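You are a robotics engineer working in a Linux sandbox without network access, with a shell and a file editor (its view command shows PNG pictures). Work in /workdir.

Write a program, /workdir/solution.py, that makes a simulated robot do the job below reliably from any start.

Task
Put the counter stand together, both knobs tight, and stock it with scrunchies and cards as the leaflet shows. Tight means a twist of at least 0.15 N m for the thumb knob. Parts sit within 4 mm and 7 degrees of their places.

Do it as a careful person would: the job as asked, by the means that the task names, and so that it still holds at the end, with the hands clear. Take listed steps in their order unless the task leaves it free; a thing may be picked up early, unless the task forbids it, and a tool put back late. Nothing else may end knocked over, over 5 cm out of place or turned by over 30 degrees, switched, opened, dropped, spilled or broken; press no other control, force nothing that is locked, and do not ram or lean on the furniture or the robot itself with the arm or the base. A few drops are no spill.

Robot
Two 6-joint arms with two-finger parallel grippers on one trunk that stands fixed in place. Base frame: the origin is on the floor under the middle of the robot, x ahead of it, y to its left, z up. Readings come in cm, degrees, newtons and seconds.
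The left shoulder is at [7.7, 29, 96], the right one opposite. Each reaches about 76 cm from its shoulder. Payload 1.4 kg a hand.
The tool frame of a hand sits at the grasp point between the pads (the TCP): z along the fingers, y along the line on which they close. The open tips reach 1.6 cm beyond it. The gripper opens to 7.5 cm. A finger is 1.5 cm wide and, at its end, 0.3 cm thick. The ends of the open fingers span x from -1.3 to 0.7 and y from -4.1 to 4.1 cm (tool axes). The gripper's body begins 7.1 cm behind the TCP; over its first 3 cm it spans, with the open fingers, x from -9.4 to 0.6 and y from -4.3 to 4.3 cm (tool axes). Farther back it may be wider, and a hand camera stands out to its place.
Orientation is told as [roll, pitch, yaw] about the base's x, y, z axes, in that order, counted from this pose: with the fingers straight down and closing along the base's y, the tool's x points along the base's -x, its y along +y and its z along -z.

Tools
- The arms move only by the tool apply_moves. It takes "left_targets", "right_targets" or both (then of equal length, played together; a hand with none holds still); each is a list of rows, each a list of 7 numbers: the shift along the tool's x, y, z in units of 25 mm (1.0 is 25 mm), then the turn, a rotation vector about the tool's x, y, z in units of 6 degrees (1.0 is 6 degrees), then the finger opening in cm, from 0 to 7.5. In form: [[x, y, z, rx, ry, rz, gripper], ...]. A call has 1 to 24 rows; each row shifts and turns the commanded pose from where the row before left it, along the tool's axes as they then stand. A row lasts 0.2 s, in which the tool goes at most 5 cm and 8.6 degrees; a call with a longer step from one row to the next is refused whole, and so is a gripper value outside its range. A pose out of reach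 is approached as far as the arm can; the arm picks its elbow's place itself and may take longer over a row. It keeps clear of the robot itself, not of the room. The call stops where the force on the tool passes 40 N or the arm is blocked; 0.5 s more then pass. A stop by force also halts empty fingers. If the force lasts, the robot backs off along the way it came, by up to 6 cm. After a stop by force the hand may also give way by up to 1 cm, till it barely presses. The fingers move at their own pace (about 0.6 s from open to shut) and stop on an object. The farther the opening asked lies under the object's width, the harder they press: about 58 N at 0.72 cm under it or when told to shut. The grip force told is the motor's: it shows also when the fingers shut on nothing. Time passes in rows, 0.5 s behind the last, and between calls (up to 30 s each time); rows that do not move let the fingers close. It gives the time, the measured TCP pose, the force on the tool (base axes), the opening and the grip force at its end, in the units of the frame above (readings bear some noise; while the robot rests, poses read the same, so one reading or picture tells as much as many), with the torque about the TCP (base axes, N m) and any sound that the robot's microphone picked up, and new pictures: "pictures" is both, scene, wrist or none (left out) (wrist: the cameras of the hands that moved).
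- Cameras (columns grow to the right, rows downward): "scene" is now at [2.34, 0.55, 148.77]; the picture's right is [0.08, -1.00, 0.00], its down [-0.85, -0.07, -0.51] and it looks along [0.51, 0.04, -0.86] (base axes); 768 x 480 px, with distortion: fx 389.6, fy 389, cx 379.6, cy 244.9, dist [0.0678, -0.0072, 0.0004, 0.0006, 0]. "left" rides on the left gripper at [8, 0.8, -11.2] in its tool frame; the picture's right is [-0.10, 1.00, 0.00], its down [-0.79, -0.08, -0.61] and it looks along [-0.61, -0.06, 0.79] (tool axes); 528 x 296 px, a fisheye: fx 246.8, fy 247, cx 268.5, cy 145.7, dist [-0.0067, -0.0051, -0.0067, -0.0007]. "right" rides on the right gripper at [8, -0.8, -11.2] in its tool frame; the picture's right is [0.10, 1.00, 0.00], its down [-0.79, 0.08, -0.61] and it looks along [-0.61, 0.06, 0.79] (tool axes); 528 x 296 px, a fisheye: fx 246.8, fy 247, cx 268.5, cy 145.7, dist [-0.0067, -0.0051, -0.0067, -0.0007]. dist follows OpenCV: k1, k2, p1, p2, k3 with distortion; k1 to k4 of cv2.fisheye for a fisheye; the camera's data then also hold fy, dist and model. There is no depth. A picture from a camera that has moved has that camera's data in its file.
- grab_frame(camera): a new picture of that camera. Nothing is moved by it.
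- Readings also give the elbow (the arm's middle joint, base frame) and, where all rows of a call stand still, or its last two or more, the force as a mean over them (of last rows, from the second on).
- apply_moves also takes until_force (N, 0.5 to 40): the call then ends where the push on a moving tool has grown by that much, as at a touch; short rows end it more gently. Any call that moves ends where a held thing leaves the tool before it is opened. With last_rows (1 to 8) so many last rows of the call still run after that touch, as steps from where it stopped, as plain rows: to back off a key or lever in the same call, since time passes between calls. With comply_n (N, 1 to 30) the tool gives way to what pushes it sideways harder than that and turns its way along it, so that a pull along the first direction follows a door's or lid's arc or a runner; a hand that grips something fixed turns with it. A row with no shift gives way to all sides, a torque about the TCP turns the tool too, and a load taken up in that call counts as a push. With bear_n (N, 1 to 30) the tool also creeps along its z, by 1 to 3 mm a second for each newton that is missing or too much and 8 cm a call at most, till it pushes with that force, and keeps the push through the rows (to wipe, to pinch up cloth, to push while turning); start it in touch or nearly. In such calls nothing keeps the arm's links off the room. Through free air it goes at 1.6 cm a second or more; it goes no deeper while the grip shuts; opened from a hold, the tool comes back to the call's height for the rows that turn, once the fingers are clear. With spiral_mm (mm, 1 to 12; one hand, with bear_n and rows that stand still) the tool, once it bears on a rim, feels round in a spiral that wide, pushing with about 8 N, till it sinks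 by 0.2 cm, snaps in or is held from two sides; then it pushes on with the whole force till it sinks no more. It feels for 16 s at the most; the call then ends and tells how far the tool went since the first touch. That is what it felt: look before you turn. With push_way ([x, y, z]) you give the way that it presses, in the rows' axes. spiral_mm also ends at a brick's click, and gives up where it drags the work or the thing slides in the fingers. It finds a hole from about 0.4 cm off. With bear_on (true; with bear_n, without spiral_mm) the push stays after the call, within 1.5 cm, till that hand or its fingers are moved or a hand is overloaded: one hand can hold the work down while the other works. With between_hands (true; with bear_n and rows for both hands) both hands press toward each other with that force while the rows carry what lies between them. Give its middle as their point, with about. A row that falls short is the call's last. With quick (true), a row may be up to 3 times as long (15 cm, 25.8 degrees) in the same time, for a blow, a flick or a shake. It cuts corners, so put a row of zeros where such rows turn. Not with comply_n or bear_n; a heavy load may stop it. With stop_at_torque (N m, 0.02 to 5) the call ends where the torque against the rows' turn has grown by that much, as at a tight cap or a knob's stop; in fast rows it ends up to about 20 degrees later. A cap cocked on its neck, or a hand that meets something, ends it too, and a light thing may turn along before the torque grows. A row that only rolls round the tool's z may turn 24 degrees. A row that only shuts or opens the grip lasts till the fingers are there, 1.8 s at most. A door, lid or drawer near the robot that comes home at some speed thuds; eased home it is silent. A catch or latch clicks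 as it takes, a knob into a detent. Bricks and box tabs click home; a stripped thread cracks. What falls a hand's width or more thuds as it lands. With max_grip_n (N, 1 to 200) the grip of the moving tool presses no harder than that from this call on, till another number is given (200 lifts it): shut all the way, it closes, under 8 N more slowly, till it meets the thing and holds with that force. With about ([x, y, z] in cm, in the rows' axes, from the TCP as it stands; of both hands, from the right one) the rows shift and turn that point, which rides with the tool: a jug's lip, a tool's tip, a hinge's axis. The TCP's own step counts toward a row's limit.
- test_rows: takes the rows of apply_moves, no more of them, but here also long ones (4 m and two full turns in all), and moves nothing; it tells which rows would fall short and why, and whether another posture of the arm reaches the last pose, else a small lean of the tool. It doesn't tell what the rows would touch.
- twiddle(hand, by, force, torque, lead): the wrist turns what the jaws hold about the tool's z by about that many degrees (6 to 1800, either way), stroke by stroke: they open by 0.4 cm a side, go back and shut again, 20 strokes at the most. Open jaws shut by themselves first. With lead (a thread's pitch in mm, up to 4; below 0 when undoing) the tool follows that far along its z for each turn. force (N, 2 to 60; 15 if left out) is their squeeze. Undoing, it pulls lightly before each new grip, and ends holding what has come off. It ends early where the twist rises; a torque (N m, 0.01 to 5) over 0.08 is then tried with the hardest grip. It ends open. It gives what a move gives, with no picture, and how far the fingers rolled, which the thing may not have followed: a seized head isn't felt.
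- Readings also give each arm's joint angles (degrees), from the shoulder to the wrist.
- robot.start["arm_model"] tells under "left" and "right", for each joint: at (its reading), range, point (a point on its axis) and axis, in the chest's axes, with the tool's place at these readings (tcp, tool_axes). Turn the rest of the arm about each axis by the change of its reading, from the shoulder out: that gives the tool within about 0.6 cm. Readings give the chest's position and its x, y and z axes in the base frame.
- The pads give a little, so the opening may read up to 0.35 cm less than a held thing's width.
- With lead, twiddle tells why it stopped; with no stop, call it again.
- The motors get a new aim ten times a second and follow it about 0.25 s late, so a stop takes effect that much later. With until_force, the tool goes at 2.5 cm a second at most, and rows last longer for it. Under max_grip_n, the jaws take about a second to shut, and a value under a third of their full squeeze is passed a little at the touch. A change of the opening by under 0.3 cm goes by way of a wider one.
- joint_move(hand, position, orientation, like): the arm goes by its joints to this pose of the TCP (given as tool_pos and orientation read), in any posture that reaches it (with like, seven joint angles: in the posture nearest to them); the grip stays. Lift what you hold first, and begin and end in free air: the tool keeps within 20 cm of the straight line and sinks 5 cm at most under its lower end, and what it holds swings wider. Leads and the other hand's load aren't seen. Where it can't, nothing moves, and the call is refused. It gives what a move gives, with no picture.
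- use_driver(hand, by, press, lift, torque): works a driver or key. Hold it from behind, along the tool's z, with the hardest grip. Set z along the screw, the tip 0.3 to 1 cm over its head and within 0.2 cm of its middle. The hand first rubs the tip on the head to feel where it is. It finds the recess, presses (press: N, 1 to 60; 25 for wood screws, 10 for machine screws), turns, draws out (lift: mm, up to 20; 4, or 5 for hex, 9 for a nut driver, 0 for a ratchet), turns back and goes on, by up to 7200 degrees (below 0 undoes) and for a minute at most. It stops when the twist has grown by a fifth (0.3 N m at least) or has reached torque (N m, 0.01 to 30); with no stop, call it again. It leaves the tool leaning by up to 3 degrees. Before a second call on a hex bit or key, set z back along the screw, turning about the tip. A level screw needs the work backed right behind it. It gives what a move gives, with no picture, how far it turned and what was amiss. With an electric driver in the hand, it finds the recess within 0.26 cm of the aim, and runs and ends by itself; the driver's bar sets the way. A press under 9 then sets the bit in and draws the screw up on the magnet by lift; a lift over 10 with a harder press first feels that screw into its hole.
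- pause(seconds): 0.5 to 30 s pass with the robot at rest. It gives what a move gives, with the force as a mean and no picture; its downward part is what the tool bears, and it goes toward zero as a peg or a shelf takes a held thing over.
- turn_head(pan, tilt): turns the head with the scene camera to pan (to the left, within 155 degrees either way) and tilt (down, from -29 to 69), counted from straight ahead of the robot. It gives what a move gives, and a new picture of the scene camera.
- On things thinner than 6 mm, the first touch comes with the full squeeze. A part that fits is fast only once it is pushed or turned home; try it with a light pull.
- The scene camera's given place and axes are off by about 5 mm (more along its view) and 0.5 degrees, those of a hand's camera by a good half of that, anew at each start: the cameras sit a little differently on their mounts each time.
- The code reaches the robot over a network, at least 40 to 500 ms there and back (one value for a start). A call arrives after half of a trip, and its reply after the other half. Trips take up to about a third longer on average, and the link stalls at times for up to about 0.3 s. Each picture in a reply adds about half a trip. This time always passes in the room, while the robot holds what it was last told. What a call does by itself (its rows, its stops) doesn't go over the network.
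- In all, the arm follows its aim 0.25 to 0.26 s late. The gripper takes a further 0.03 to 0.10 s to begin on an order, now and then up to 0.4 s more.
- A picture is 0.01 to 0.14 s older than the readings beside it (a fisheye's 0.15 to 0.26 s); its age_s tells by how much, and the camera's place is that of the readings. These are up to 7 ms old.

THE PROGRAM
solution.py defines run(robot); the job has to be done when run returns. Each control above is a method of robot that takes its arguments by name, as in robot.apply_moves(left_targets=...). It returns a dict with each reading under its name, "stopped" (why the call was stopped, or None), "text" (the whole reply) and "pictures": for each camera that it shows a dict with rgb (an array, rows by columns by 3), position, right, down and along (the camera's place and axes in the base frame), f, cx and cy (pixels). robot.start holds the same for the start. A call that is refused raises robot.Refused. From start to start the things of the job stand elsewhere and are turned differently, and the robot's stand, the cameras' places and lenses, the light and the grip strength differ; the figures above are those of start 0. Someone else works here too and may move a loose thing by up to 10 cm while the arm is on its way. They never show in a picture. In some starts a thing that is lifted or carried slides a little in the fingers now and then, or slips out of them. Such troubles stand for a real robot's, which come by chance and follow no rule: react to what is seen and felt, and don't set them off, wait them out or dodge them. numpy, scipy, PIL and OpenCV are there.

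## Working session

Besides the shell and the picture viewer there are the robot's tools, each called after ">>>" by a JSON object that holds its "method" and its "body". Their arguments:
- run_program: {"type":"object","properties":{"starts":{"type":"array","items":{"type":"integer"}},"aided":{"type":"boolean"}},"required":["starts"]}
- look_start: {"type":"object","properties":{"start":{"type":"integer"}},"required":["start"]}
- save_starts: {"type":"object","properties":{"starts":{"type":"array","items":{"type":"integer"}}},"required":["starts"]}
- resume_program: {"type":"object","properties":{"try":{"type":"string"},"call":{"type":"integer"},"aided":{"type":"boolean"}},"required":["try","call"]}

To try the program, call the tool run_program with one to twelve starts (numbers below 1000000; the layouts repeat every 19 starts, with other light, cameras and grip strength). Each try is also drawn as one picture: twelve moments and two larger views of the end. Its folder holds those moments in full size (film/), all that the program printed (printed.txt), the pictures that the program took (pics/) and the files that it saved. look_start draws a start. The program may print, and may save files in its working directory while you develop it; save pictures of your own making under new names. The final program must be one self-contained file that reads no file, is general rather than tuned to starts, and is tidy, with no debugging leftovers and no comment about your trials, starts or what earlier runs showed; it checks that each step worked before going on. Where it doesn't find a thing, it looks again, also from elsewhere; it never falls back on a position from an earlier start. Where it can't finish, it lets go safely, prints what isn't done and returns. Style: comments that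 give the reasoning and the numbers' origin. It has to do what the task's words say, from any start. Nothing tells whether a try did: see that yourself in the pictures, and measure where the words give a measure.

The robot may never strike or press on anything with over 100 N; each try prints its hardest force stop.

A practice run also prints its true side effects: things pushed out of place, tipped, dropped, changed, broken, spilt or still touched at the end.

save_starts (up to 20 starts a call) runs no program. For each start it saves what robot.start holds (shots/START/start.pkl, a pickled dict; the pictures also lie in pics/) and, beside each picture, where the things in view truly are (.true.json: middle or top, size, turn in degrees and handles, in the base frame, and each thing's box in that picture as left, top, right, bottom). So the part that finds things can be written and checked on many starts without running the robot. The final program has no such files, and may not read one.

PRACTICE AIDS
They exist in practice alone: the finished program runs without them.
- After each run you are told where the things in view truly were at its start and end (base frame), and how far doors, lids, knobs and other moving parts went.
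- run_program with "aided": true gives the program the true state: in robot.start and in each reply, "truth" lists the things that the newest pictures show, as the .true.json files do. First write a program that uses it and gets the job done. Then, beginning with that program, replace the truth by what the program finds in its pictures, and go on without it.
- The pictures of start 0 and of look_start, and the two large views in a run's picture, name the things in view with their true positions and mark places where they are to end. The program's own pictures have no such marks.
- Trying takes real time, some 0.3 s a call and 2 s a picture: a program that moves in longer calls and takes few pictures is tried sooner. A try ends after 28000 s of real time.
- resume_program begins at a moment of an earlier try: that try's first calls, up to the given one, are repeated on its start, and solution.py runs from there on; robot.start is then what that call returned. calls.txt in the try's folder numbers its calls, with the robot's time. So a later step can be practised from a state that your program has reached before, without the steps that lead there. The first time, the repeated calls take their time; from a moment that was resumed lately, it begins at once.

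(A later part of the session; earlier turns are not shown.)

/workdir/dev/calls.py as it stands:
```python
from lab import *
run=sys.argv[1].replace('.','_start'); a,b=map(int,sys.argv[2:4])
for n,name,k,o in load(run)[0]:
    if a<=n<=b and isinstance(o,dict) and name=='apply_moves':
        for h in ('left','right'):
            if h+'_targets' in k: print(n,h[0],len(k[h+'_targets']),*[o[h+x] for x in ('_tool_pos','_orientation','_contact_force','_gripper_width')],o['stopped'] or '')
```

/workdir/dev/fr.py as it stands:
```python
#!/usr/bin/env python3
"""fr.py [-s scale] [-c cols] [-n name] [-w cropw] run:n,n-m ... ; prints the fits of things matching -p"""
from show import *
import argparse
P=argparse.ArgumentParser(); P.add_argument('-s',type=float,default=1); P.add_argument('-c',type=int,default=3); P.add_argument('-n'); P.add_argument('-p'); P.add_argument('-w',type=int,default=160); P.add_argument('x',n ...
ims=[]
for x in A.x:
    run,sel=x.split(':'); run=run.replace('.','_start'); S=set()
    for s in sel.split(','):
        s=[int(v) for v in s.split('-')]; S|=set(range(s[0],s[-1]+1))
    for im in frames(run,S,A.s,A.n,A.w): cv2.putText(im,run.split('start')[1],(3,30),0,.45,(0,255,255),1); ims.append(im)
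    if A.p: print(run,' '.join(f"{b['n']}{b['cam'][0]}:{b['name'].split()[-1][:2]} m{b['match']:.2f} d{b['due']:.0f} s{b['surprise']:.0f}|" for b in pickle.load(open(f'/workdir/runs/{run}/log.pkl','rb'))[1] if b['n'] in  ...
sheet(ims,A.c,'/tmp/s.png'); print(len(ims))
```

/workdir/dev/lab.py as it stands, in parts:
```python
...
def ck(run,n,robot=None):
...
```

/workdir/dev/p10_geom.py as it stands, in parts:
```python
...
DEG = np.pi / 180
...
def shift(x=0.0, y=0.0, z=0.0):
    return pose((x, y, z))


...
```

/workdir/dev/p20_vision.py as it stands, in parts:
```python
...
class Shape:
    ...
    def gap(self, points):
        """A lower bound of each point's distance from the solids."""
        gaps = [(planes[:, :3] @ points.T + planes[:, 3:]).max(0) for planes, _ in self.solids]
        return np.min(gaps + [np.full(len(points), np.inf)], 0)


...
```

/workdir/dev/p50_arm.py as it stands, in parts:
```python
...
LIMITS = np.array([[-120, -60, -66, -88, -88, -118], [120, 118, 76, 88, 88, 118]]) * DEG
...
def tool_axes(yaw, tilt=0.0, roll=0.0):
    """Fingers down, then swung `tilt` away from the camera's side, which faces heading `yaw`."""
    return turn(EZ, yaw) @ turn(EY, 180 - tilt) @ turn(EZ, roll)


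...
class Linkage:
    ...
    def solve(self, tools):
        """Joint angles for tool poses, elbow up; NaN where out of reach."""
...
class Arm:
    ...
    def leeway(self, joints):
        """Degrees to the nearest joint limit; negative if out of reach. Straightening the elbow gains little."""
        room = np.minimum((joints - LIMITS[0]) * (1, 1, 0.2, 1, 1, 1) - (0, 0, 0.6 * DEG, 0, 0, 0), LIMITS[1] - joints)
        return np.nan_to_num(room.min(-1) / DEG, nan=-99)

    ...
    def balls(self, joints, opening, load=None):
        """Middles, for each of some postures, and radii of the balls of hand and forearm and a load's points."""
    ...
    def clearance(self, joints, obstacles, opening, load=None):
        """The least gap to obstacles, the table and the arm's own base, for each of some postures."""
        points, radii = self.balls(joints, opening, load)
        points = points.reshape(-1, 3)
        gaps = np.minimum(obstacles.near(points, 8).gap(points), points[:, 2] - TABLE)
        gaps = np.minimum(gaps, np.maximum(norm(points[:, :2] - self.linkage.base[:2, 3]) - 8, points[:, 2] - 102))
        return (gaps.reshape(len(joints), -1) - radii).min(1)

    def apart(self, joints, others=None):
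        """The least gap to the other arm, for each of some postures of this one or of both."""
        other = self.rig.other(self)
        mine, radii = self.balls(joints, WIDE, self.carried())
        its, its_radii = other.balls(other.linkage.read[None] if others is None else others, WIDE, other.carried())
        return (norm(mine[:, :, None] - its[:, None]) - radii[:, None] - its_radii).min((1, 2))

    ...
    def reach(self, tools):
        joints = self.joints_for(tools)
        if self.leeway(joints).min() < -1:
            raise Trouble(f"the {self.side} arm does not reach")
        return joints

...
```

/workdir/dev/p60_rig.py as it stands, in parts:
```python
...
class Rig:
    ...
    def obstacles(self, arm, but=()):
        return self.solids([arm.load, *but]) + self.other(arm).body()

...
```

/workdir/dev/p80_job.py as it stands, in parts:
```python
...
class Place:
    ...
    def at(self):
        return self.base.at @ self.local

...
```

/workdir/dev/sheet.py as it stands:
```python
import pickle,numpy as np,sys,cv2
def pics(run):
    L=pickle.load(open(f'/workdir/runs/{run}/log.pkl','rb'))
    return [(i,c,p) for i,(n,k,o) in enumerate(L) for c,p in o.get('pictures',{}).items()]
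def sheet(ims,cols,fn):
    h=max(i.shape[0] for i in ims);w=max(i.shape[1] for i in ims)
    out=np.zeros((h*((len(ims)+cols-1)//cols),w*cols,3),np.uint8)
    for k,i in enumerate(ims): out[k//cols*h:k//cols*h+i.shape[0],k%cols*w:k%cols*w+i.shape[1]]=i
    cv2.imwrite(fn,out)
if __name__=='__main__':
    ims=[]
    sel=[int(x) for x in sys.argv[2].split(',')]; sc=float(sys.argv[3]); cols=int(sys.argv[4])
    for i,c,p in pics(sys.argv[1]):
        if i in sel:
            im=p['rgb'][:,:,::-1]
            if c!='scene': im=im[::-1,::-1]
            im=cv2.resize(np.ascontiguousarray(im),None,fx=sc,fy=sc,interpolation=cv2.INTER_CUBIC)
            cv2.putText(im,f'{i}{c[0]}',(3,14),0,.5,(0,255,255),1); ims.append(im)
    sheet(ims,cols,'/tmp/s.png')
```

>>> {"method": "run_program", "body": {"starts": [57,59,77,78,81,82,83,84,86,87,88,89], "aided": true}}

```text
start 57: the program ran to its end; ended at 2027 s after 1142 calls; force stops 0; side effects: none; picture: runs/049_start57/film.png
truly, at the start (base frame, cm): stand plinth middle [60.6, -7.7, 75.3], turned 87.0 degrees; stand upright middle [32.7, 9.7, 74.8], turned 90.0 degrees; scrunchie post middle [51.2, 9.9, 78.4], turned -93.0 degrees; stand upright middle [37.0, 8.2, 74.8], turned 96.0 degrees; scrunchie post middle [46.0, 3.3, 78.4], turned -109.0 degrees; hook rail middle [41.1, -15.8, 75.3], turned 90.0 degrees; header card middle [63.6, -38.5, 77.6], turned -90.0 degrees; hang card middle [55.0, -42.7, 78.8], turned -90.0 degrees; hang card middle [48.4, -34.3, 78.8], turned -90.0 degrees; hang card middle [48.4, -42.7, 78.8], turned -90.0 degrees; hang card middle [55.0, -34.3, 78.8], turned -90.0 degrees; stand scrunchie middle [46.4, 35.9, 74.7], turned -6.0 degrees; stand scrunchie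 middle [37.8, 26.1, 74.7], turned 178.0 degrees; stand scrunchie middle [69.0, 26.1, 74.7], turned 18.0 degrees; stand scrunchie middle [38.4, 41.0, 74.7], turned -4.0 degrees; stand scrunchie middle [55.5, 38.7, 74.7], turned 59.0 degrees
truly, at the end (base frame, cm): stand plinth middle [39.4, -1.0, 75.3], turned -86.0 degrees; stand upright middle [41.4, 10.6, 83.4], turned -179.0 degrees; scrunchie post middle [38.8, -18.8, 79.2], turned 139.0 degrees; stand upright middle [43.0, -12.3, 83.4], turned -179.0 degrees; scrunchie post middle [36.4, 16.4, 79.2], turned 152.0 degrees; hook rail middle [39.5, -1.0, 90.9], turned -86.0 degrees; header card middle [42.4, -0.9, 94.2], turned -86.0 degrees; hang card middle [37.8, 6.7, 87.9], turned -87.0 degrees; hang card middle [38.1, 1.4, 87.9], turned -87.0 degrees; hang card middle [38.1, -3.7, 87.9], turned -86.0 degrees; hang card middle [38.7, -8.9, 87.9], turned -87.0 degrees; stand scrunchie middle [36.4, 16.2, 77.3], turned -50.0 degrees; stand scrunchie middle [36.4, 16.4, 78.7], turned 164.0 degrees; stand scrunchie middle [38.9, -18.8, 80.1], turned -29.0 degrees; stand scrunchie middle [38.9, -19.0, 77.3], turned -64.0 degrees; stand scrunchie middle [38.8, -18.7, 78.7], turned 15.0 degrees
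Setback: the white rail slipped out.
Setback: the white scrunchie was missed by the fingers.
Setback: the left arm stopped on its way: stopped in row 19 (left hand): the arm was blocked; the commanded pose is now the measured one.
The left pink knob is tight at 0.28 N m.
The right pink knob is tight at 0.33 N m.
The stand is built and stocked.

start 59: the program ran to its end; ended at 2035 s after 1012 calls; force stops 0; side effects: none; picture: runs/049_start59/film.png
truly, at the start (base frame, cm): stand plinth middle [58.5, 2.9, 75.3], turned -91.0 degrees; stand upright middle [34.8, 21.4, 74.8], turned 108.0 degrees; scrunchie post middle [48.4, 18.5, 78.4], turned -80.0 degrees; stand upright middle [42.7, 19.6, 74.8], turned 81.0 degrees; scrunchie post middle [49.3, 8.5, 78.4], turned -81.0 degrees; hook rail middle [43.8, -7.4, 75.3], turned -89.0 degrees; header card middle [56.9, -30.7, 77.6], turned -89.0 degrees; hang card middle [48.4, -35.1, 78.8], turned -89.0 degrees; hang card middle [41.6, -26.9, 78.8], turned -89.0 degrees; hang card middle [41.8, -35.3, 78.8], turned -89.0 degrees; hang card middle [48.2, -26.7, 78.8], turned -89.0 degrees; stand scrunchie middle [56.2, 52.5, 74.7], turned -40.0 degrees; stand scrunchie middle [38.3, 36.2, 74.7], turned -157.0 degrees; stand scrunchie middle [71.6, 34.3, 74.7], turned -112.0 degrees; stand scrunchie middle [46.5, 48.5, 74.7], turned -1.0 degrees; stand scrunchie middle [73.7, 47.8, 74.7], turned -117.0 degrees
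truly, at the end (base frame, cm): stand plinth middle [42.1, 1.7, 75.3], turned -90.0 degrees; stand upright middle [44.9, 13.2, 83.4], turned -3.0 degrees; scrunchie post middle [40.3, 19.3, 79.2], turned -91.0 degrees; stand upright middle [44.9, -9.8, 83.4], turned -3.0 degrees; scrunchie post middle [40.4, -16.0, 79.2], turned -104.0 degrees; hook rail middle [42.3, 1.8, 90.9], turned -90.0 degrees; header card middle [45.0, 1.8, 94.2], turned -90.0 degrees; hang card middle [40.9, 9.6, 87.9], turned -90.0 degrees; hang card middle [40.7, 4.4, 87.9], turned -90.0 degrees; hang card middle [40.9, -0.8, 87.9], turned -90.0 degrees; hang card middle [41.0, -6.0, 87.9], turned -90.0 degrees; stand scrunchie middle [40.4, 19.1, 77.3], turned -86.0 degrees; stand scrunchie middle [40.2, 19.2, 78.7], turned 159.0 degrees; stand scrunchie middle [40.6, -16.3, 80.1], turned -156.0 degrees; stand scrunchie middle [40.4, -15.9, 77.3], turned -63.0 degrees; stand scrunchie middle [40.7, -16.1, 78.7], turned -156.0 degrees
Setback: the white rail slipped out.
The left pink knob is tight at 0.26 N m.
The right pink knob is tight at 0.29 N m.
The stand is built and stocked.

start 77: the program ran to its end; ended at 319 s after 152 calls; force stops 0; side effects: none; picture: runs/049_start77/film.png
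truly, at the start (base frame, cm): stand plinth middle [65.7, 3.4, 75.3], turned -88.0 degrees; stand upright middle [36.8, 13.7, 74.8], turned 108.0 degrees; scrunchie post middle [50.6, 20.1, 78.4], turned -70.0 degrees; stand upright middle [43.8, 18.0, 74.8], turned 90.0 degrees; scrunchie post middle [49.4, 10.3, 78.4], turned -94.0 degrees; hook rail middle [43.7, -4.3, 75.3], turned -2.0 degrees; header card middle [63.8, -36.0, 77.6], turned -118.0 degrees; hang card middle [54.2, -35.7, 78.8], turned -118.0 degrees; hang card middle [52.3, -25.2, 78.8], turned -118.0 degrees; hang card middle [48.4, -32.7, 78.8], turned -118.0 degrees; hang card middle [58.1, -28.3, 78.8], turned -118.0 degrees; stand scrunchie middle [50.3, 26.8, 74.7], turned -162.0 degrees; stand scrunchie middle [78.1, 31.4, 74.7], turned -84.0 degrees; stand scrunchie middle [56.9, 43.5, 74.7], turned -158.0 degrees; stand scrunchie middle [62.9, 57.4, 74.7], turned -128.0 degrees; stand scrunchie middle [36.9, 41.4, 74.7], turned -145.0 degrees
truly, at the end (base frame, cm): stand plinth middle [64.0, 3.6, 75.3], turned -87.0 degrees; stand upright middle [66.1, 15.2, 83.4], turned 2.0 degrees; scrunchie post middle [61.2, 21.0, 79.2], turned -67.0 degrees; stand upright middle [67.4, -7.7, 83.4], turned 3.0 degrees; scrunchie post middle [63.2, -14.1, 79.2], turned -131.0 degrees; hook rail middle [43.7, -4.3, 75.3], turned -2.0 degrees; header card middle [63.8, -36.0, 77.6], turned -118.0 degrees; hang card middle [54.2, -35.7, 78.8], turned -118.0 degrees; hang card middle [52.3, -25.2, 78.8], turned -118.0 degrees; hang card middle [48.4, -32.7, 78.8], turned -118.0 degrees; hang card middle [58.1, -28.3, 78.8], turned -118.0 degrees; stand scrunchie middle [50.3, 26.8, 74.7],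 turned -162.0 degrees; stand scrunchie middle [78.1, 31.4, 74.7], turned -84.0 degrees; stand scrunchie middle [56.9, 43.5, 74.7], turned -158.0 degrees; stand scrunchie middle [62.9, 57.4, 74.7], turned -128.0 degrees; stand scrunchie middle [36.9, 41.4, 74.7], turned -145.0 degrees
Setback: no free way for the left arm.
Setback: no free way for the left arm.
Setback: no free way for the left arm.
Setback: no free way for the left arm.
Setback: no free way for the left arm.
Setback: no free way for the left arm.
The left hand is not clear: no free way for the left arm.
Not done: left purple scrunchie, right teal scrunchie, left pink scrunchie, right yellow scrunchie, left white scrunchie, right white scrunchie, rail, left pink knob, right pink knob, header, orange card, green card, red card, blue card.

start 78: the program ran to its end; ended at 1974 s after 985 calls; force stops 0; side effects: none; picture: runs/049_start78/film.png
truly, at the start (base frame, cm): stand plinth middle [58.5, 2.9, 75.3], turned -91.0 degrees; stand upright middle [34.8, 21.4, 74.8], turned 108.0 degrees; scrunchie post middle [48.4, 18.4, 78.4], turned -80.0 degrees; stand upright middle [42.7, 19.6, 74.8], turned 81.0 degrees; scrunchie post middle [49.3, 8.5, 78.4], turned -81.0 degrees; hook rail middle [43.8, -7.4, 75.3], turned -89.0 degrees; header card middle [56.9, -30.8, 77.6], turned -89.0 degrees; hang card middle [48.4, -35.1, 78.8], turned -89.0 degrees; hang card middle [41.6, -26.9, 78.8], turned -89.0 degrees; hang card middle [41.8, -35.3, 78.8], turned -89.0 degrees; hang card middle [48.2, -26.7, 78.8], turned -89.0 degrees; stand scrunchie middle [56.2, 52.5, 74.7], turned -40.0 degrees; stand scrunchie middle [38.3, 36.2, 74.7], turned -157.0 degrees;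 stand scrunchie middle [71.6, 34.3, 74.7], turned -112.0 degrees; stand scrunchie middle [46.5, 48.5, 74.7], turned -1.0 degrees; stand scrunchie middle [73.7, 47.8, 74.7], turned -117.0 degrees
truly, at the end (base frame, cm): stand plinth middle [41.8, 1.7, 75.3], turned -91.0 degrees; stand upright middle [44.8, 13.1, 83.4], turned -4.0 degrees; scrunchie post middle [40.3, 19.3, 79.2], turned -90.0 degrees; stand upright middle [44.5, -9.9, 83.4], turned -3.0 degrees; scrunchie post middle [39.8, -15.9, 79.2], turned -105.0 degrees; hook rail middle [42.0, 1.7, 90.9], turned -91.0 degrees; header card middle [44.7, 1.7, 94.2], turned -91.0 degrees; hang card middle [40.8, 9.6, 87.9], turned -91.0 degrees; hang card middle [40.6, 4.3, 87.9], turned -91.0 degrees; hang card middle [40.6, -0.8, 87.9], turned -90.0 degrees; hang card middle [40.4, -6.0, 87.9], turned -91.0 degrees; stand scrunchie middle [40.3, 19.3, 77.3], turned -101.0 degrees; stand scrunchie middle [40.3, 19.3, 78.7], turned 157.0 degrees; stand scrunchie middle [40.2, -15.8, 80.1], turned -142.0 degrees; stand scrunchie middle [40.0, -15.9, 77.3], turned -62.0 degrees; stand scrunchie middle [40.0, -16.0, 78.7], turned -171.0 degrees
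The left pink knob is tight at 0.31 N m.
The right pink knob is tight at 0.27 N m.
The stand is built and stocked.

start 81: the program ran to its end; ended at 1686 s after 975 calls; force stops 0; side effects: none; picture: runs/049_start81/film.png
truly, at the start (base frame, cm): stand plinth middle [54.2, 4.9, 75.3], turned -96.0 degrees; stand upright middle [23.2, 12.3, 74.8], turned 87.0 degrees; scrunchie post middle [36.8, 21.1, 78.4], turned -127.0 degrees; stand upright middle [31.8, 16.1, 74.8], turned 88.0 degrees; scrunchie post middle [39.7, 12.5, 78.4], turned -90.0 degrees; hook rail middle [36.4, -8.3, 75.3], turned -78.0 degrees; header card middle [61.6, -34.2, 77.6], turned -99.0 degrees; hang card middle [52.4, -37.0, 78.8], turned -99.0 degrees; hang card middle [47.3, -27.6, 78.8], turned -99.0 degrees; hang card middle [45.9, -35.9, 78.8], turned -99.0 degrees; hang card middle [53.8, -28.7, 78.8], turned -99.0 degrees; stand scrunchie middle [62.7, 32.2, 74.7], turned -117.0 degrees; stand scrunchie middle [32.1, 33.9, 74.7], turned -12.0 degrees; stand scrunchie middle [52.0, 35.0, 74.7], turned 167.0 degrees; stand scrunchie middle [39.7, 52.5, 74.7], turned -103.0 degrees; stand scrunchie middle [57.8, 53.4, 74.7], turned -43.0 degrees
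truly, at the end (base frame, cm): stand plinth middle [40.0, 1.2, 75.3], turned -94.0 degrees; stand upright middle [43.7, 12.5, 83.4], turned -7.0 degrees; scrunchie post middle [39.6, 18.9, 79.2], turned -120.0 degrees; stand upright middle [42.0, -10.5, 83.4], turned -7.0 degrees; scrunchie post middle [36.9, -16.2, 79.2], turned -105.0 degrees; hook rail middle [40.2, 1.3, 90.9], turned -94.0 degrees; header card middle [42.9, 1.0, 94.2], turned -94.0 degrees; hang card middle [39.2, 9.2, 87.9], turned -94.0 degrees; hang card middle [39.0, 4.0, 87.9], turned -94.0 degrees; hang card middle [38.4, -1.1, 87.9], turned -95.0 degrees; hang card middle [38.2, -6.4, 87.9], turned -94.0 degrees; stand scrunchie middle [39.6, 19.0, 77.3], turned -132.0 degrees; stand scrunchie middle [39.6, 18.9, 78.7], turned -75.0 degrees; stand scrunchie middle [36.8, -16.0, 80.1], turned 118.0 degrees; stand scrunchie middle [36.9, -16.2, 77.3], turned -166.0 degrees; stand scrunchie middle [36.9, -16.0, 78.7], turned -122.0 degrees
The left pink knob is tight at 0.33 N m.
The right pink knob is tight at 0.29 N m.
The stand is built and stocked.

start 82: the program ran to its end; ended at 1930 s after 986 calls; force stops 0; side effects: none; picture: runs/049_start82/film.png
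truly, at the start (base frame, cm): stand plinth middle [53.3, 9.9, 75.3], turned -89.0 degrees; stand upright middle [31.1, 28.4, 74.8], turned 75.0 degrees; scrunchie post middle [43.4, 25.2, 78.4], turned -92.0 degrees; stand upright middle [38.4, 29.0, 74.8], turned 97.0 degrees; scrunchie post middle [39.5, 15.4, 78.4], turned -98.0 degrees; hook rail middle [39.3, -1.0, 75.3], turned -85.0 degrees; header card middle [61.0, -26.9, 77.6], turned -83.0 degrees; hang card middle [52.9, -32.1, 78.8], turned -83.0 degrees; hang card middle [45.4, -24.5, 78.8], turned -83.0 degrees; hang card middle [46.3, -32.8, 78.8], turned -83.0 degrees; hang card middle [51.9, -23.7, 78.8], turned -83.0 degrees; stand scrunchie middle [54.4, 40.1, 74.7], turned -156.0 degrees; stand scrunchie middle [30.2, 42.7, 74.7], turned 144.0 degrees; stand scrunchie middle [49.5, 53.8, 74.7], turned 90.0 degrees; stand scrunchie middle [30.4, 52.6, 74.7], turned -149.0 degrees; stand scrunchie middle [65.2, 47.5, 74.7], turned -175.0 degrees
truly, at the end (base frame, cm): stand plinth middle [39.2, 4.4, 75.3], turned -90.0 degrees; stand upright middle [42.1, -7.1, 83.4], turned -2.0 degrees; scrunchie post middle [37.5, -13.2, 79.2], turned -126.0 degrees; stand upright middle [41.9, 15.9, 83.4], turned -2.0 degrees; scrunchie post middle [37.3, 22.0, 79.2], turned -82.0 degrees; hook rail middle [39.3, 4.5, 90.9], turned -90.0 degrees; header card middle [41.8, 4.5, 94.2], turned -90.0 degrees; hang card middle [37.9, 12.3, 87.9], turned -90.0 degrees; hang card middle [37.9, 7.1, 87.9], turned -90.0 degrees; hang card middle [37.9, 1.9, 87.9], turned -90.0 degrees; hang card middle [38.0, -3.3, 87.9], turned -90.0 degrees; stand scrunchie middle [37.0, 22.0, 77.3], turned 171.0 degrees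; stand scrunchie middle [37.1, 22.0, 78.7], turned 55.0 degrees; stand scrunchie middle [37.0, 22.2, 80.1], turned 30.0 degrees; stand scrunchie middle [37.4, -13.1, 77.3], turned 91.0 degrees; stand scrunchie middle [37.8, -13.3, 78.7], turned 151.0 degrees
The left pink knob is tight at 0.27 N m.
The right pink knob is tight at 0.31 N m.
The stand is built and stocked.

start 83: the program ran to its end; ended at 1724 s after 1037 calls; force stops 0; side effects: none; picture: runs/049_start83/film.png
truly, at the start (base frame, cm): stand plinth middle [64.0, -0.6, 75.3], turned -83.0 degrees; stand upright middle [37.7, 11.5, 74.8], turned 95.0 degrees; scrunchie post middle [53.1, 4.8, 78.4], turned -126.0 degrees; stand upright middle [42.5, 13.7, 74.8], turned 93.0 degrees; scrunchie post middle [48.5, 10.4, 78.4], turned -111.0 degrees; hook rail middle [45.1, -10.1, 75.3], turned -91.0 degrees; header card middle [65.6, -33.4, 77.6], turned -91.0 degrees; hang card middle [56.9, -37.4, 78.8], turned -91.0 degrees; hang card middle [50.4, -28.9, 78.8], turned -91.0 degrees; hang card middle [50.3, -37.3, 78.8], turned -91.0 degrees; hang card middle [57.0, -29.0, 78.8], turned -91.0 degrees; stand scrunchie middle [45.7, 37.8, 74.7], turned -81.0 degrees; stand scrunchie middle [40.3, 28.7, 74.7], turned 80.0 degrees; stand scrunchie middle [67.6, 37.2, 74.7], turned 36.0 degrees; stand scrunchie middle [39.1, 46.9, 74.7], turned 151.0 degrees; stand scrunchie middle [54.0, 47.2, 74.7], turned 134.0 degrees
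truly, at the end (base frame, cm): stand plinth middle [43.3, 2.0, 75.3], turned -81.0 degrees; stand upright middle [44.4, 13.7, 83.4], turned 7.0 degrees; scrunchie post middle [44.2, -15.7, 79.2], turned -130.0 degrees; stand upright middle [47.8, -8.9, 83.4], turned 6.0 degrees; scrunchie post middle [39.0, 19.1, 79.2], turned -90.0 degrees; hook rail middle [43.4, 2.0, 90.9], turned -82.0 degrees; header card middle [46.3, 2.4, 94.2], turned -82.0 degrees; hang card middle [40.8, 9.5, 87.9], turned -82.0 degrees; hang card middle [41.7, 4.4, 87.9], turned -84.0 degrees; hang card middle [42.6, -0.7, 87.9], turned -82.0 degrees; hang card middle [43.1, -5.8, 87.9], turned -82.0 degrees; stand scrunchie middle [39.1, 19.2, 77.3], turned -134.0 degrees; stand scrunchie middle [39.3, 19.1, 78.7], turned 57.0 degrees; stand scrunchie middle [44.5, -15.6, 80.1], turned -3.0 degrees; stand scrunchie middle [44.5, -15.6, 77.3], turned 96.0 degrees; stand scrunchie middle [44.5, -15.6, 78.7], turned 96.0 degrees
The left pink knob is tight at 0.30 N m.
Setback: the right arm does not reach.
The right pink knob is tight at 0.36 N m.
The stand is built and stocked.

start 84: the program ran to its end; ended at 1793 s after 990 calls; force stops 0; side effects: none; picture: runs/049_start84/film.png
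truly, at the start (base frame, cm): stand plinth middle [51.8, -1.0, 75.3], turned -84.0 degrees; stand upright middle [23.3, 12.6, 74.8], turned 91.0 degrees; scrunchie post middle [39.6, 16.7, 78.4], turned -109.0 degrees; stand upright middle [32.9, 13.8, 74.8], turned 96.0 degrees; scrunchie post middle [41.6, 10.0, 78.4], turned -92.0 degrees; hook rail middle [33.3, -10.0, 75.3], turned -90.0 degrees; header card middle [49.6, -36.9, 77.6], turned -103.0 degrees; hang card middle [40.3, -39.1, 78.8], turned -103.0 degrees; hang card middle [35.7, -29.4, 78.8], turned -103.0 degrees; hang card middle [33.8, -37.6, 78.8], turned -103.0 degrees; hang card middle [42.1, -30.9, 78.8], turned -103.0 degrees; stand scrunchie middle [50.5, 44.7, 74.7], turned -4.0 degrees; stand scrunchie middle [29.6, 28.0, 74.7], turned 32.0 degrees; stand scrunchie middle [62.7, 29.0, 74.7], turned 112.0 degrees; stand scrunchie middle [36.1, 47.6, 74.7], turned 64.0 degrees; stand scrunchie middle [67.5, 39.9, 74.7], turned -25.0 degrees
truly, at the end (base frame, cm): stand plinth middle [39.7, 1.9, 75.3], turned -86.0 degrees; stand upright middle [41.7, 13.5, 83.4], turned 2.0 degrees; scrunchie post middle [36.7, 19.3, 79.2], turned -96.0 degrees; stand upright middle [43.3, -9.3, 83.4], turned -88.0 degrees; scrunchie post middle [39.1, -15.8, 79.2], turned -112.0 degrees; hook rail middle [39.8, 2.0, 90.9], turned -86.0 degrees; header card middle [42.6, 2.2, 94.2], turned -86.0 degrees; hang card middle [37.9, 9.7, 87.9], turned -86.0 degrees; hang card middle [38.2, 4.5, 87.9], turned -86.0 degrees; hang card middle [38.6, -0.7, 87.9], turned -86.0 degrees; hang card middle [38.9, -5.9, 87.9], turned -86.0 degrees; stand scrunchie middle [36.4, 19.4, 77.3], turned -60.0 degrees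; stand scrunchie middle [36.6, 19.2, 78.7], turned 22.0 degrees; stand scrunchie middle [39.0, -15.8, 80.1], turned 85.0 degrees; stand scrunchie middle [39.2, -15.7, 77.3], turned 9.0 degrees; stand scrunchie middle [39.2, -15.6, 78.7], turned -77.0 degrees
Setback: the white upright slipped out.
Setback: the yellow scrunchie is not where it was.
The left pink knob is tight at 0.32 N m.
The right pink knob is tight at 0.33 N m.
The stand is built and stocked.

start 86: the program ran to its end; ended at 1706 s after 991 calls; force stops 0; side effects: none; picture: runs/049_start86/film.png
truly, at the start (base frame, cm): stand plinth middle [56.3, 2.5, 75.3], turned 85.0 degrees; stand upright middle [31.4, 11.3, 74.8], turned 80.0 degrees; scrunchie post middle [44.1, 21.8, 78.4], turned -100.0 degrees; stand upright middle [39.5, 19.4, 74.8], turned 92.0 degrees; scrunchie post middle [44.1, 14.1, 78.4], turned -119.0 degrees; hook rail middle [41.5, -5.0, 75.3], turned -88.0 degrees; header card middle [53.3, -30.7, 77.6], turned -96.0 degrees; hang card middle [44.2, -34.0, 78.8], turned -96.0 degrees; hang card middle [38.5, -25.0, 78.8], turned -96.0 degrees; hang card middle [37.7, -33.4, 78.8], turned -96.0 degrees; hang card middle [45.1, -25.7, 78.8], turned -96.0 degrees; stand scrunchie middle [67.6, 51.6, 74.7], turned -139.0 degrees; stand scrunchie middle [38.9, 36.6, 74.7], turned 44.0 degrees; stand scrunchie middle [31.2, 51.7, 74.7], turned -85.0 degrees; stand scrunchie middle [54.3, 53.3, 74.7], turned -89.0 degrees; stand scrunchie middle [69.6, 34.1, 74.7], turned -76.0 degrees
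truly, at the end (base frame, cm): stand plinth middle [41.7, 3.0, 75.3], turned -88.0 degrees; stand upright middle [44.0, 14.6, 83.4], turned 180.0 degrees; scrunchie post middle [40.6, -14.7, 79.2], turned 94.0 degrees; stand upright middle [44.9, -8.3, 83.4], turned -179.0 degrees; scrunchie post middle [39.2, 20.6, 79.2], turned 34.0 degrees; hook rail middle [41.8, 3.0, 90.9], turned -87.0 degrees; header card middle [44.6, 3.1, 94.2], turned -87.0 degrees; hang card middle [39.9, 10.8, 87.9], turned -87.0 degrees; hang card middle [40.3, 5.6, 87.9], turned -87.0 degrees; hang card middle [40.4, 0.4, 87.9], turned -88.0 degrees; hang card middle [40.7, -4.8, 87.9], turned -88.0 degrees; stand scrunchie middle [39.4, 20.5, 77.3], turned -167.0 degrees; stand scrunchie middle [39.1, 20.6, 78.7], turned 2.0 degrees; stand scrunchie middle [39.2, 20.7, 80.1], turned -174.0 degrees; stand scrunchie middle [40.6, -14.6, 77.3], turned -147.0 degrees; stand scrunchie middle [40.8, -14.6, 78.7], turned -104.0 degrees
Setback: the white scrunchie is not where it was.
The left pink knob is tight at 0.28 N m.
The right pink knob is tight at 0.28 N m.
The stand is built and stocked.

start 87: the program ran to its end; ended at 1605 s after 976 calls; force stops 0; side effects: none; picture: runs/049_start87/film.png
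truly, at the start (base frame, cm): stand plinth middle [58.8, -0.4, 75.3], turned -92.0 degrees; stand upright middle [31.7, 17.4, 74.8], turned 87.0 degrees; scrunchie post middle [45.8, 17.8, 78.4], turned -91.0 degrees; stand upright middle [38.5, 16.1, 74.8], turned 106.0 degrees; scrunchie post middle [47.7, 3.8, 78.4], turned -94.0 degrees; hook rail middle [40.6, -9.7, 75.3], turned -90.0 degrees; header card middle [57.8, -32.9, 77.6], turned -87.0 degrees; hang card middle [49.4, -37.6, 78.8], turned -87.0 degrees; hang card middle [42.3, -29.6, 78.8], turned -87.0 degrees; hang card middle [42.8, -38.0, 78.8], turned -87.0 degrees; hang card middle [48.9, -29.2, 78.8], turned -87.0 degrees; stand scrunchie middle [39.9, 30.2, 74.7], turned 70.0 degrees; stand scrunchie middle [64.8, 26.3, 74.7], turned 3.0 degrees; stand scrunchie middle [71.3, 41.8, 74.7], turned 74.0 degrees; stand scrunchie middle [36.8, 45.5, 74.7], turned -39.0 degrees; stand scrunchie middle [54.4, 48.5, 74.7], turned -121.0 degrees
truly, at the end (base frame, cm): stand plinth middle [40.7, 3.0, 75.3], turned -90.0 degrees; stand upright middle [43.5, 14.6, 83.4], turned -3.0 degrees; scrunchie post middle [38.9, 20.6, 79.2], turned -88.0 degrees; stand upright middle [43.5, -8.5, 83.4], turned -3.0 degrees; scrunchie post middle [39.0, -14.5, 79.2], turned -115.0 degrees; hook rail middle [40.8, 3.1, 90.9], turned -90.0 degrees; header card middle [43.4, 3.1, 94.2], turned -90.0 degrees; hang card middle [39.1, 10.9, 87.9], turned -89.0 degrees; hang card middle [39.5, 5.7, 87.9], turned -90.0 degrees; hang card middle [39.2, 0.6, 87.9], turned -89.0 degrees; hang card middle [39.4, -4.7, 87.9], turned -90.0 degrees; stand scrunchie middle [38.9, 20.6, 77.3], turned 40.0 degrees;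 stand scrunchie middle [39.2, 20.4, 78.7], turned -14.0 degrees; stand scrunchie middle [39.0, -14.8, 80.1], turned 18.0 degrees; stand scrunchie middle [39.0, -14.7, 77.3], turned -101.0 degrees; stand scrunchie middle [39.2, -14.6, 78.7], turned -168.0 degrees
The left pink knob is tight at 0.31 N m.
The right pink knob is tight at 0.29 N m.
The stand is built and stocked.

start 88: the program ran to its end; ended at 734 s after 365 calls; force stops 0; side effects: none; picture: runs/049_start88/film.png
truly, at the start (base frame, cm): stand plinth middle [56.7, 12.6, 75.3], turned -92.0 degrees; stand upright middle [29.4, 26.4, 74.8], turned 79.0 degrees; scrunchie post middle [47.1, 28.8, 78.4], turned -72.0 degrees; stand upright middle [37.8, 28.9, 74.8], turned 78.0 degrees; scrunchie post middle [40.2, 17.1, 78.4], turned -83.0 degrees; hook rail middle [33.6, -0.4, 75.3], turned -113.0 degrees; header card middle [65.9, -24.8, 77.6], turned -60.0 degrees; hang card middle [60.5, -32.7, 78.8], turned -60.0 degrees; hang card middle [50.6, -28.8, 78.8], turned -60.0 degrees; hang card middle [54.8, -36.0, 78.8], turned -60.0 degrees; hang card middle [56.3, -25.5, 78.8], turned -60.0 degrees; stand scrunchie middle [60.4, 62.6, 74.7], turned 63.0 degrees; stand scrunchie middle [56.2, 39.2, 74.7], turned -3.0 degrees; stand scrunchie middle [67.3, 50.6, 74.7], turned 103.0 degrees; stand scrunchie middle [42.9, 58.4, 74.7], turned 6.0 degrees; stand scrunchie middle [55.9, 52.0, 74.7], turned -137.0 degrees
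truly, at the end (base frame, cm): stand plinth middle [41.6, 3.5, 75.3], turned -90.0 degrees; stand upright middle [44.5, 15.0, 83.4], turned -1.0 degrees; scrunchie post middle [39.8, -14.1, 79.2], turned -106.0 degrees; stand upright middle [44.5, -8.0, 83.4], turned -1.0 degrees; scrunchie post middle [39.8, 21.1, 79.2], turned -90.0 degrees; hook rail middle [42.9, -40.5, 75.3], turned 151.0 degrees; header card middle [65.9, -24.8, 77.6], turned -60.0 degrees; hang card middle [60.5, -32.7, 78.8], turned -60.0 degrees; hang card middle [50.6, -28.8, 78.8], turned -60.0 degrees; hang card middle [54.8, -36.0, 78.8], turned -60.0 degrees; hang card middle [56.3, -25.5, 78.8], turned -60.0 degrees; stand scrunchie middle [40.0, 21.1, 77.3], turned 17.0 degrees; stand scrunchie middle [40.0, 20.9, 78.7], turned -34.0 degrees; stand scrunchie middle [67.3, 50.6, 74.7], turned 103.0 degrees; stand scrunchie middle [40.0, -13.9, 77.3], turned -55.0 degrees; stand scrunchie middle [40.1, -14.1, 78.7], turned 148.0 degrees
Setback: the yellow scrunchie slipped out.
Setback: no part found for the right yellow scrunchie.
Setback: no part found for the right yellow scrunchie.
Setback: no part found for the right yellow scrunchie.
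Setback: no part found for the right yellow scrunchie.
Not done: right yellow scrunchie, left white scrunchie, right white scrunchie, rail, left pink knob, right pink knob, header, orange card, green card, red card, blue card.

start 89: the program ran to its end; ended at 341 s after 170 calls; force stops 0; side effects: none; picture: runs/049_start89/film.png
truly, at the start (base frame, cm): stand plinth middle [56.9, 2.8, 75.3], turned -92.0 degrees; stand upright middle [30.5, 21.2, 74.8], turned 100.0 degrees; scrunchie post middle [45.6, 24.4, 78.4], turned -59.0 degrees; stand upright middle [39.0, 22.3, 74.8], turned 95.0 degrees; scrunchie post middle [47.5, 15.3, 78.4], turned -110.0 degrees; hook rail middle [31.6, -4.8, 75.3], turned -71.0 degrees; header card middle [52.7, -30.1, 77.6], turned -95.0 degrees; hang card middle [43.7, -33.6, 78.8], turned -95.0 degrees; hang card middle [37.8, -24.7, 78.8], turned -95.0 degrees; hang card middle [37.1, -33.0, 78.8], turned -95.0 degrees; hang card middle [44.4, -25.2, 78.8], turned -95.0 degrees; stand scrunchie middle [50.4, 39.3, 74.7], turned -82.0 degrees; stand scrunchie middle [40.9, 40.1, 74.7], turned -173.0 degrees; stand scrunchie middle [67.8, 29.8, 74.7], turned 26.0 degrees; stand scrunchie middle [39.7, 52.0, 74.7], turned -35.0 degrees; stand scrunchie middle [51.1, 48.6, 74.7], turned -78.0 degrees
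truly, at the end (base frame, cm): stand plinth middle [55.9, 3.0, 75.3], turned -91.0 degrees; stand upright middle [58.9, 14.4, 83.4], turned -1.0 degrees; scrunchie post middle [54.4, 20.6, 79.2], turned -76.0 degrees; stand upright middle [59.1, -16.5, 77.4], turned 10.0 degrees; scrunchie post middle [53.9, -14.6, 79.2], turned -139.0 degrees; hook rail middle [31.6, -4.8, 75.3], turned -71.0 degrees; header card middle [52.7, -30.1, 77.6], turned -95.0 degrees; hang card middle [43.7, -33.6, 78.8], turned -95.0 degrees; hang card middle [37.8, -24.7, 78.8], turned -95.0 degrees; hang card middle [37.1, -33.0, 78.8], turned -95.0 degrees; hang card middle [44.4, -25.2, 78.8], turned -95.0 degrees; stand scrunchie middle [50.4, 39.3, 74.7], turned -82.0 degrees; stand scrunchie middle [40.9, 40.1, 74.7], turned -173.0 degrees; stand scrunchie middle [67.8, 29.8, 74.7], turned 26.0 degrees; stand scrunchie middle [39.7, 52.0, 74.7], turned -35.0 degrees; stand scrunchie middle [51.1, 48.6, 74.7], turned -78.0 degrees
Setback: the white upright has not stayed in its socket.
Setback: no way to move the white upright.
Setback: no way to move the white upright.
Setback: no way to move the white upright.
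Setback: no way to move the white upright.
Not done: right white upright, left purple scrunchie, right teal scrunchie, left pink scrunchie, right yellow scrunchie, left white scrunchie, right white scrunchie, rail, left pink knob, right pink knob, header, orange card, green card, red card, blue card.
```

```bash
cd /workdir/dev; ./D 049.77 110 160; python3 calls.py 049.77 144 152 | cut -c1-200; echo; ./D 049.88 325 365 220; echo; ./D 049.89 115 170 200
```

```text
[110] stood 0.86
[111] wiggled 1.94
[114] seen 1.81 [-0.02 0.12 -0.01 0.53 0.45 -0.45]
[118] CHECKPOINT right white upright
[141] stood 2.05
[142] wiggled 2.16
[145] seen 1.92 [ 0.25 0.27 -0.12 2. 0.27 2.19]
[151] TROUBLE no free way for the left arm
[151] TROUBLE no free way for the left arm
[151] TROUBLE no free way for the left arm
[151] TROUBLE no free way for the left arm
[151] TROUBLE no free way for the left arm
[151] TROUBLE no free way for the left arm
[151] CHECKPOINT end
[152] cpu 76.5
146 l 1 [64.31, -9.12, 87.11] [10.2, -86.2, -2.4] [-6.0, 4.8, 1.7] 2.69 
147 l 5 [61.38, -9.37, 88.18] [10.7, -86.0, -2.8] [6.2, -4.9, -2.6] 2.69 
150 l 8 [61.42, -9.27, 91.29] [4.8, -86.2, 3.4] [0.8, 0.9, -1.9] 2.69 
152 r 14 [26.75, -46.39, 102.01] [-0.2, -23.4, 21.2] [2.6, -1.8, 2.0] 7.49 

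[343] CHECKPOINT right yellow scrunchie
[343] TROUBLE no part found for the right yellow scrunchie
[362] CHECKPOINT right yellow scrunchie
[362] TROUBLE no part found for the right yellow scrunchie
[362] CHECKPOINT end
[365] cpu 125.7

[115] wiggled 1.87
[118] seen 1.82 [ 0.02 0.01 -0.02 0.82 0.16 -0.23]
[122] CHECKPOINT right white upright
[145] stood 1.7
[146] wiggled 1.85
[149] seen 1.59 [ 0.21 0.74 0.21 1.37 -0.55 1.5 ]
[153] TROUBLE the white upright has not stayed in its socket
[165] fallen white upright [ 58.77 -14.82 77.36] [ 0.17 -0.99 0.01] [([58.9, 14.4, 83.4], [74.8, 92.0], -1.0), ([59.1, -16.5, 77.4], [76.6, 78.2], 10.0)]
[165] CHECKPOINT right white upright
[165] TROUBLE no way to move the white upright
[168] CHECKPOINT right white upright
[168] TROUBLE no way to move the white upright
[169] CHECKPOINT right white upright
[169] TROUBLE no way to move the white upright
[170] CHECKPOINT right white upright
[170] TROUBLE no way to move the white upright
[170] CHECKPOINT end
[170] cpu 91.5
```

```bash
cd /workdir/dev; awk '/def clearance/,/def home_in/' p50_arm.py; awk '/def touch_down/,0' p50_arm.py
```

```text
    def clearance(self, joints, obstacles, opening, load=None):
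        """The least gap to obstacles, the table and the arm's own base, for each of some postures."""
        points, radii = self.balls(joints, opening, load)
        points = points.reshape(-1, 3)
        gaps = np.minimum(obstacles.near(points, 8).gap(points), points[:, 2] - TABLE)
        gaps = np.minimum(gaps, np.maximum(norm(points[:, :2] - self.linkage.base[:2, 3]) - 8, points[:, 2] - 102))
        return (gaps.reshape(len(joints), -1) - radii).min(1)

    def apart(self, joints, others=None):
        """The least gap to the other arm, for each of some postures of this one or of both."""
        other = self.rig.other(self)
        mine, radii = self.balls(joints, WIDE, self.carried())
        its, its_radii = other.balls(other.linkage.read[None] if others is None else others, WIDE, other.carried())
        return (norm(mine[:, :, None] - its[:, None]) - radii[:, None] - its_radii).min((1, 2))

    def rows(self, aims):
        """Rows for apply_moves that lead through commanded poses."""
        rows = []
        for aim in aims:
            twist = twist_to(self.aim, aim)
            count = int(max(norm(twist[:3]) / 4.8, norm(twist[3:]) / (8.3 * DEG))) + 1
            for step in between(self.aim, aim, count):
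                twist, self.aim = twist_to(self.aim, step), step
                rows.append([*(twist[:3] / 2.5).round(5).tolist(), *(twist[3:] / (6 * DEG)).round(5).tolist(),
                             float(self.opening)])
        self.stale += len(rows)
        return rows

    def lose_aim(self):
        """The robot has moved its command itself; the reading is the best guess of it."""
        self.aim, self.stale = self.reading, np.inf
        self.goal, self.lead = self.linkage.read, np.zeros(6)

    def steps(self, commands):
        """Rows for commanded joint angles."""
        joints = self.linkage.read
        for command in commands:
            step = np.clip(joints, command - FRICTION, command + FRICTION) - joints
            joints, self.linkage.slack = joints + step, np.clip(self.linkage.slack - step, -BACKLASH, BACKLASH)
        return self.rows(self.linkage.frames(np.clip(commands, *LIMITS))[-1])

    def leading(self, postures):
        """Commands for postures, each joint led by the friction that holds it back."""
        commands = []
        for joints in postures:
            self.lead = np.clip(self.lead + 4 * (joints - self.goal), -FRICTION, FRICTION)
            self.goal = joints
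            commands.append(joints + self.lead + self.trim)
        return commands + commands[-1:]  # a still row lets the arm catch up

    def play(self, commands, **options):
        return self.rig.move({self: self.steps(commands)}, **options)

    def follow(self, postures, **options):
        return self.play(self.leading(postures), **options)

    def reach(self, tools):
        joints = self.joints_for(tools)
        if self.leeway(joints).min() < -1:
            raise Trouble(f"the {self.side} arm does not reach")
        return joints

    def line(self, target, step=1.0, **options):
        """Moves the tool straight to a pose, `step` cm a row."""
        twist = twist_to(self.at, target)
        count = int(max(norm(twist[:3]), norm(twist[3:]) / (4 * DEG)) / step) + 1
        return self.follow(self.reach(between(self.at, target, count)), **options)

    def home_in(self, target, back=EZ, within=0.1, about=np.zeros(3), tries=3):
    def touch_down(self, tool):
        """Sinks from a pose onto what lies just under it, with a push of 2.5 N, and eases off there."""
        self.press([tool] * 7, np.outer((0.5, 1, 1.5, 2, 2.5, 2.5, 2.5), -EZ), led=True)
        dbg('touched', (self.at - tool)[:3, 3], self.force)
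        self.press([self.at] * 2, -0.5 * EZ)

    def twist(self):
        """N m against a clockwise turn: the mean of what is told and of how far the last joint is wound up."""
        return (self.torque[2] + STIFFNESS[5] * (self.linkage.solve(self.aim) - self.linkage.read)[5]) / 2

    def grip(self, opening, **options):
        self.opening = opening
        return self.rig.move({self: self.rows([self.aim])}, **options)

    def take_aim(self):
        """Rows are steps from a command that is never told; a joint move sets it outright.

        The command also creeps by some tenths of a millimetre in a hundred rows.
        """
        if self.stale > 100:
            angles = Rotation.from_matrix((self.reading @ inv(tool_axes(0)))[:3, :3]).as_euler("xyz", degrees=True)
            aim, goal = self.reading, self.linkage.read
            try:
                reply = self.rig.call("joint_move", hand=self.side, position=aim[:3, 3].tolist(), orientation=angles.tolist())
            except self.rig.robot.Refused:
                return
            self.aim, self.goal, self.lead, self.stale = aim, goal, np.zeros(6), np.inf if reply["stopped"] else 0

    def back_out(self):
        """After a step that broke off: both hands let go of fixed things, and this one leaves the way it came in."""
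        for arm in self.rig.arms:
            if not arm.load and arm.opening == 0:
                arm.grip(min(arm.width + 1.2, WIDE))
        way, self.way_out = self.way_out, None
        for part in () if way is None else (1, 0.6, 0.3):
            if self.leeway(self.joints_for(pose(part * way) @ self.at)) > 0:
                return self.line(pose(part * way) @ self.at, 0.5)

    def carried(self):
        return put(self.load.local, self.load.skin) if self.load else None

    def route(self, goal, obstacles):
        """Corner postures of a free way: straight if possible, else arched, else by chance."""
        start, load, opening = self.linkage.read, self.carried(), max(self.width, self.opening)
        ends = self.clearance(np.array([start, goal]), obstacles, opening, load) - 0.15
        tools = self.linkage.frames(np.array([start, goal]))[-1]

        def free(a, b, margin):
            joints = np.linspace(a, b, int(abs(b - a) @ (50, 50, 40, 25, 20, 12) / 2) + 2)
            # Near either end, as much room as there is at that end will do.
            need = np.min([ends[i] + abs(joints - end).sum(1) * 4 for i, end in enumerate((start, goal))], 0)
            return (self.clearance(joints, obstacles, opening, load) >= np.minimum(need, margin)).all()

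        if free(start, goal, 1.8):
            return [goal]
        random = np.random.default_rng(1)
        trees = [[start]], [[goal]]
        for attempt in range(800):
            end, margin = attempt % 2, 1.8 - 0.4 * (attempt // 200)
            if attempt % 200 < 80:
                jog = random.normal(size=3) * (attempt % 200 // 8) * (0.6, 0.6, 0) + (0, 0, 3 + attempt % 8 * 2.5)
                corner, way = self.linkage.solve(pose(jog) @ tools[end]), trees[end][0]
            else:
                way = trees[end][random.integers(len(trees[end]))]
                corner = way[-1] + random.normal(size=6) * 20 * DEG
            corner = np.clip(corner, LIMITS[0] + 3 * DEG, LIMITS[1] - 3 * DEG)
            if np.isnan(corner).any() or not free(way[-1], corner, margin):
                continue
            trees[end].append(way + [corner])
            for other in sorted(trees[1 - end], key=lambda other: len(other) + abs(other[-1] - corner).sum())[:3]:
                if free(corner, other[-1], margin):
                    corners = way + [corner] + other[::-1]
                    return (corners[::-1] if end else corners)[1:]
        return []

    def travel(self, target, opening=None, right_of_way=True):
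        """Goes to a pose round whatever is in the way."""
        self.opening = self.opening if opening is None else opening
        goal, self.way_out = self.reach(target), None
        if right_of_way and self.apart(np.linspace(self.linkage.read, goal, 9)[1:]).min() < 4:
            self.rig.park(self.rig.other(self))
        self.take_aim()
        self.trim = 0.4 * self.trim + 0.6 * DROOP
        postures, corners = [self.linkage.read], self.route(goal, self.rig.obstacles(self))
        if not corners:
            self.dead_ends.append(target)
            raise Trouble(f"no free way for the {self.side} arm")
        for corner in corners:
            fine = np.linspace(postures[-1], corner, 13)
            tools = self.linkage.frames(fine)[-1]
            steps = np.array([twist_to(a, b) for a, b in zip(tools, tools[1:])])
            rows = int(12 * max(norm(steps[:, :3]).max() / 4, norm(steps[:, 3:]).max() / (7.6 * DEG))) + 1
            postures += list(np.linspace(postures[-1], corner, rows + 1)[1:])
        # A half-length last row keeps the arm from overshooting.
        reply = self.follow(postures[1:-1] + [0.25 * postures[-2] + 0.75 * goal, goal])
        if reply["stopped"] or norm(self.at[:3, 3] - target[:3, 3]) > 2.5:
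            raise Trouble(f"the {self.side} arm stopped on its way: {reply['stopped']}")
```

```bash
cd /workdir/dev; grep -n "TROUBLE" ../runs/049_start88/debug.txt | head -2; ./D 049.88 255 305 200; ./fr.py -s 0.75 -c 4 -p upright 049.89:135-153 049.77:148,149 | cut -c1-900;  python3 - <<'E'
from lab import *
job=ck('049_start77',151); arm=job.left
obs=job.obstacles(arm); j=arm.linkage.read
print(j/DEG, LIMITS/DEG, arm.leeway(j), arm.opening, arm.width, arm.clearance(j[None],obs,arm.width))
P,R=arm.balls(j[None],arm.width); g=obs.gap(P[0])-R; i=g.argmin(); print(i,P[0][i],R[i],g[i])
target=shift(27,46,102)@tool_axes(-20,24); print(arm.reach(target)/DEG, arm.clearance(arm.reach(target)[None],obs,arm.width)); print(job.right.at[:3,3], arm.apart(j[None]))
for dz in (1,3,6,10): print(dz, arm.linkage.solve(shift(z=dz)@arm.reading)/DEG)
E
```

```text
36:[281 571s] TROUBLE the yellow scrunchie slipped out
38:[303 617s] TROUBLE no part found for the right yellow scrunchie
[268] ring [-0.23 0.04 6.19 0.13 1. 0.19] 5.79
[269] down [-0.23 -0.03 0.17 -0.2 0. 0.25] 5.79
[272] left [ 0.01 -0.07 0.07 -0.38 -0.7 -0. ]
[272] CHECKPOINT right yellow scrunchie
[281] > apply_moves stopped in row 24 (left hand): the held thing left the tool; the commanded pose is now the measured one
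[281] TROUBLE the yellow scrunchie slipped out
[303] CHECKPOINT right yellow scrunchie
[303] TROUBLE no part found for the right yellow scrunchie
049_start89 137l:up m0.76 d38 s0| 137l:up m0.67 d45 s0| 138r:up m0.17 d6 s0| 138r:up m0.75 d62 s0| 140l:up m0.65 d46 s0| 140l:up m0.70 d42 s0| 141r:up m0.19 d5 s0| 141r:up m0.72 d56 s0| 148l:up m0.58 d21 s0| 148l:up m0.69 d48 s0| 149r:up m0.81 d7 s16| 149r:up m0.90 d56 s0| 152l:up m0.54 d27 s1| 152l:up m0.26 d34 s0| 153r:up m0.16 d6 s0| 153r:up m0.09 d34 s0|
049_start77 148l:up m0.94 d62 s0| 148l:up m0.99 d83 s1| 149r:up m0.93 d46 s0|
10
[-46.65  66.73 -32.44 -27.6   54.76  -5.11] [[-120.  -60.  -66.  -88.  -88. -118.]
 [ 120.  118.   76.   88.   88.  118.]] 6.112554021951931 2.6799999999999997 2.69 [0.55]
41 [ 48.43 -10.   100.69] 3.8 0.5466746554597579
[ 38.65  -8.08  12.18  69.71 -16.59  62.97] [12.11]
[ 52.36 -21.14  98.36] [2.48]
1 [-46.65  65.7  -32.8  -26.16  54.78  -5.13]
3 [-46.65  63.76 -33.71 -23.31  54.78  -5.13]
6 [-46.65  61.39 -36.09 -18.56  54.78  -5.13]
10 [-46.65  59.44 -41.53 -11.18  54.78  -5.13]
```

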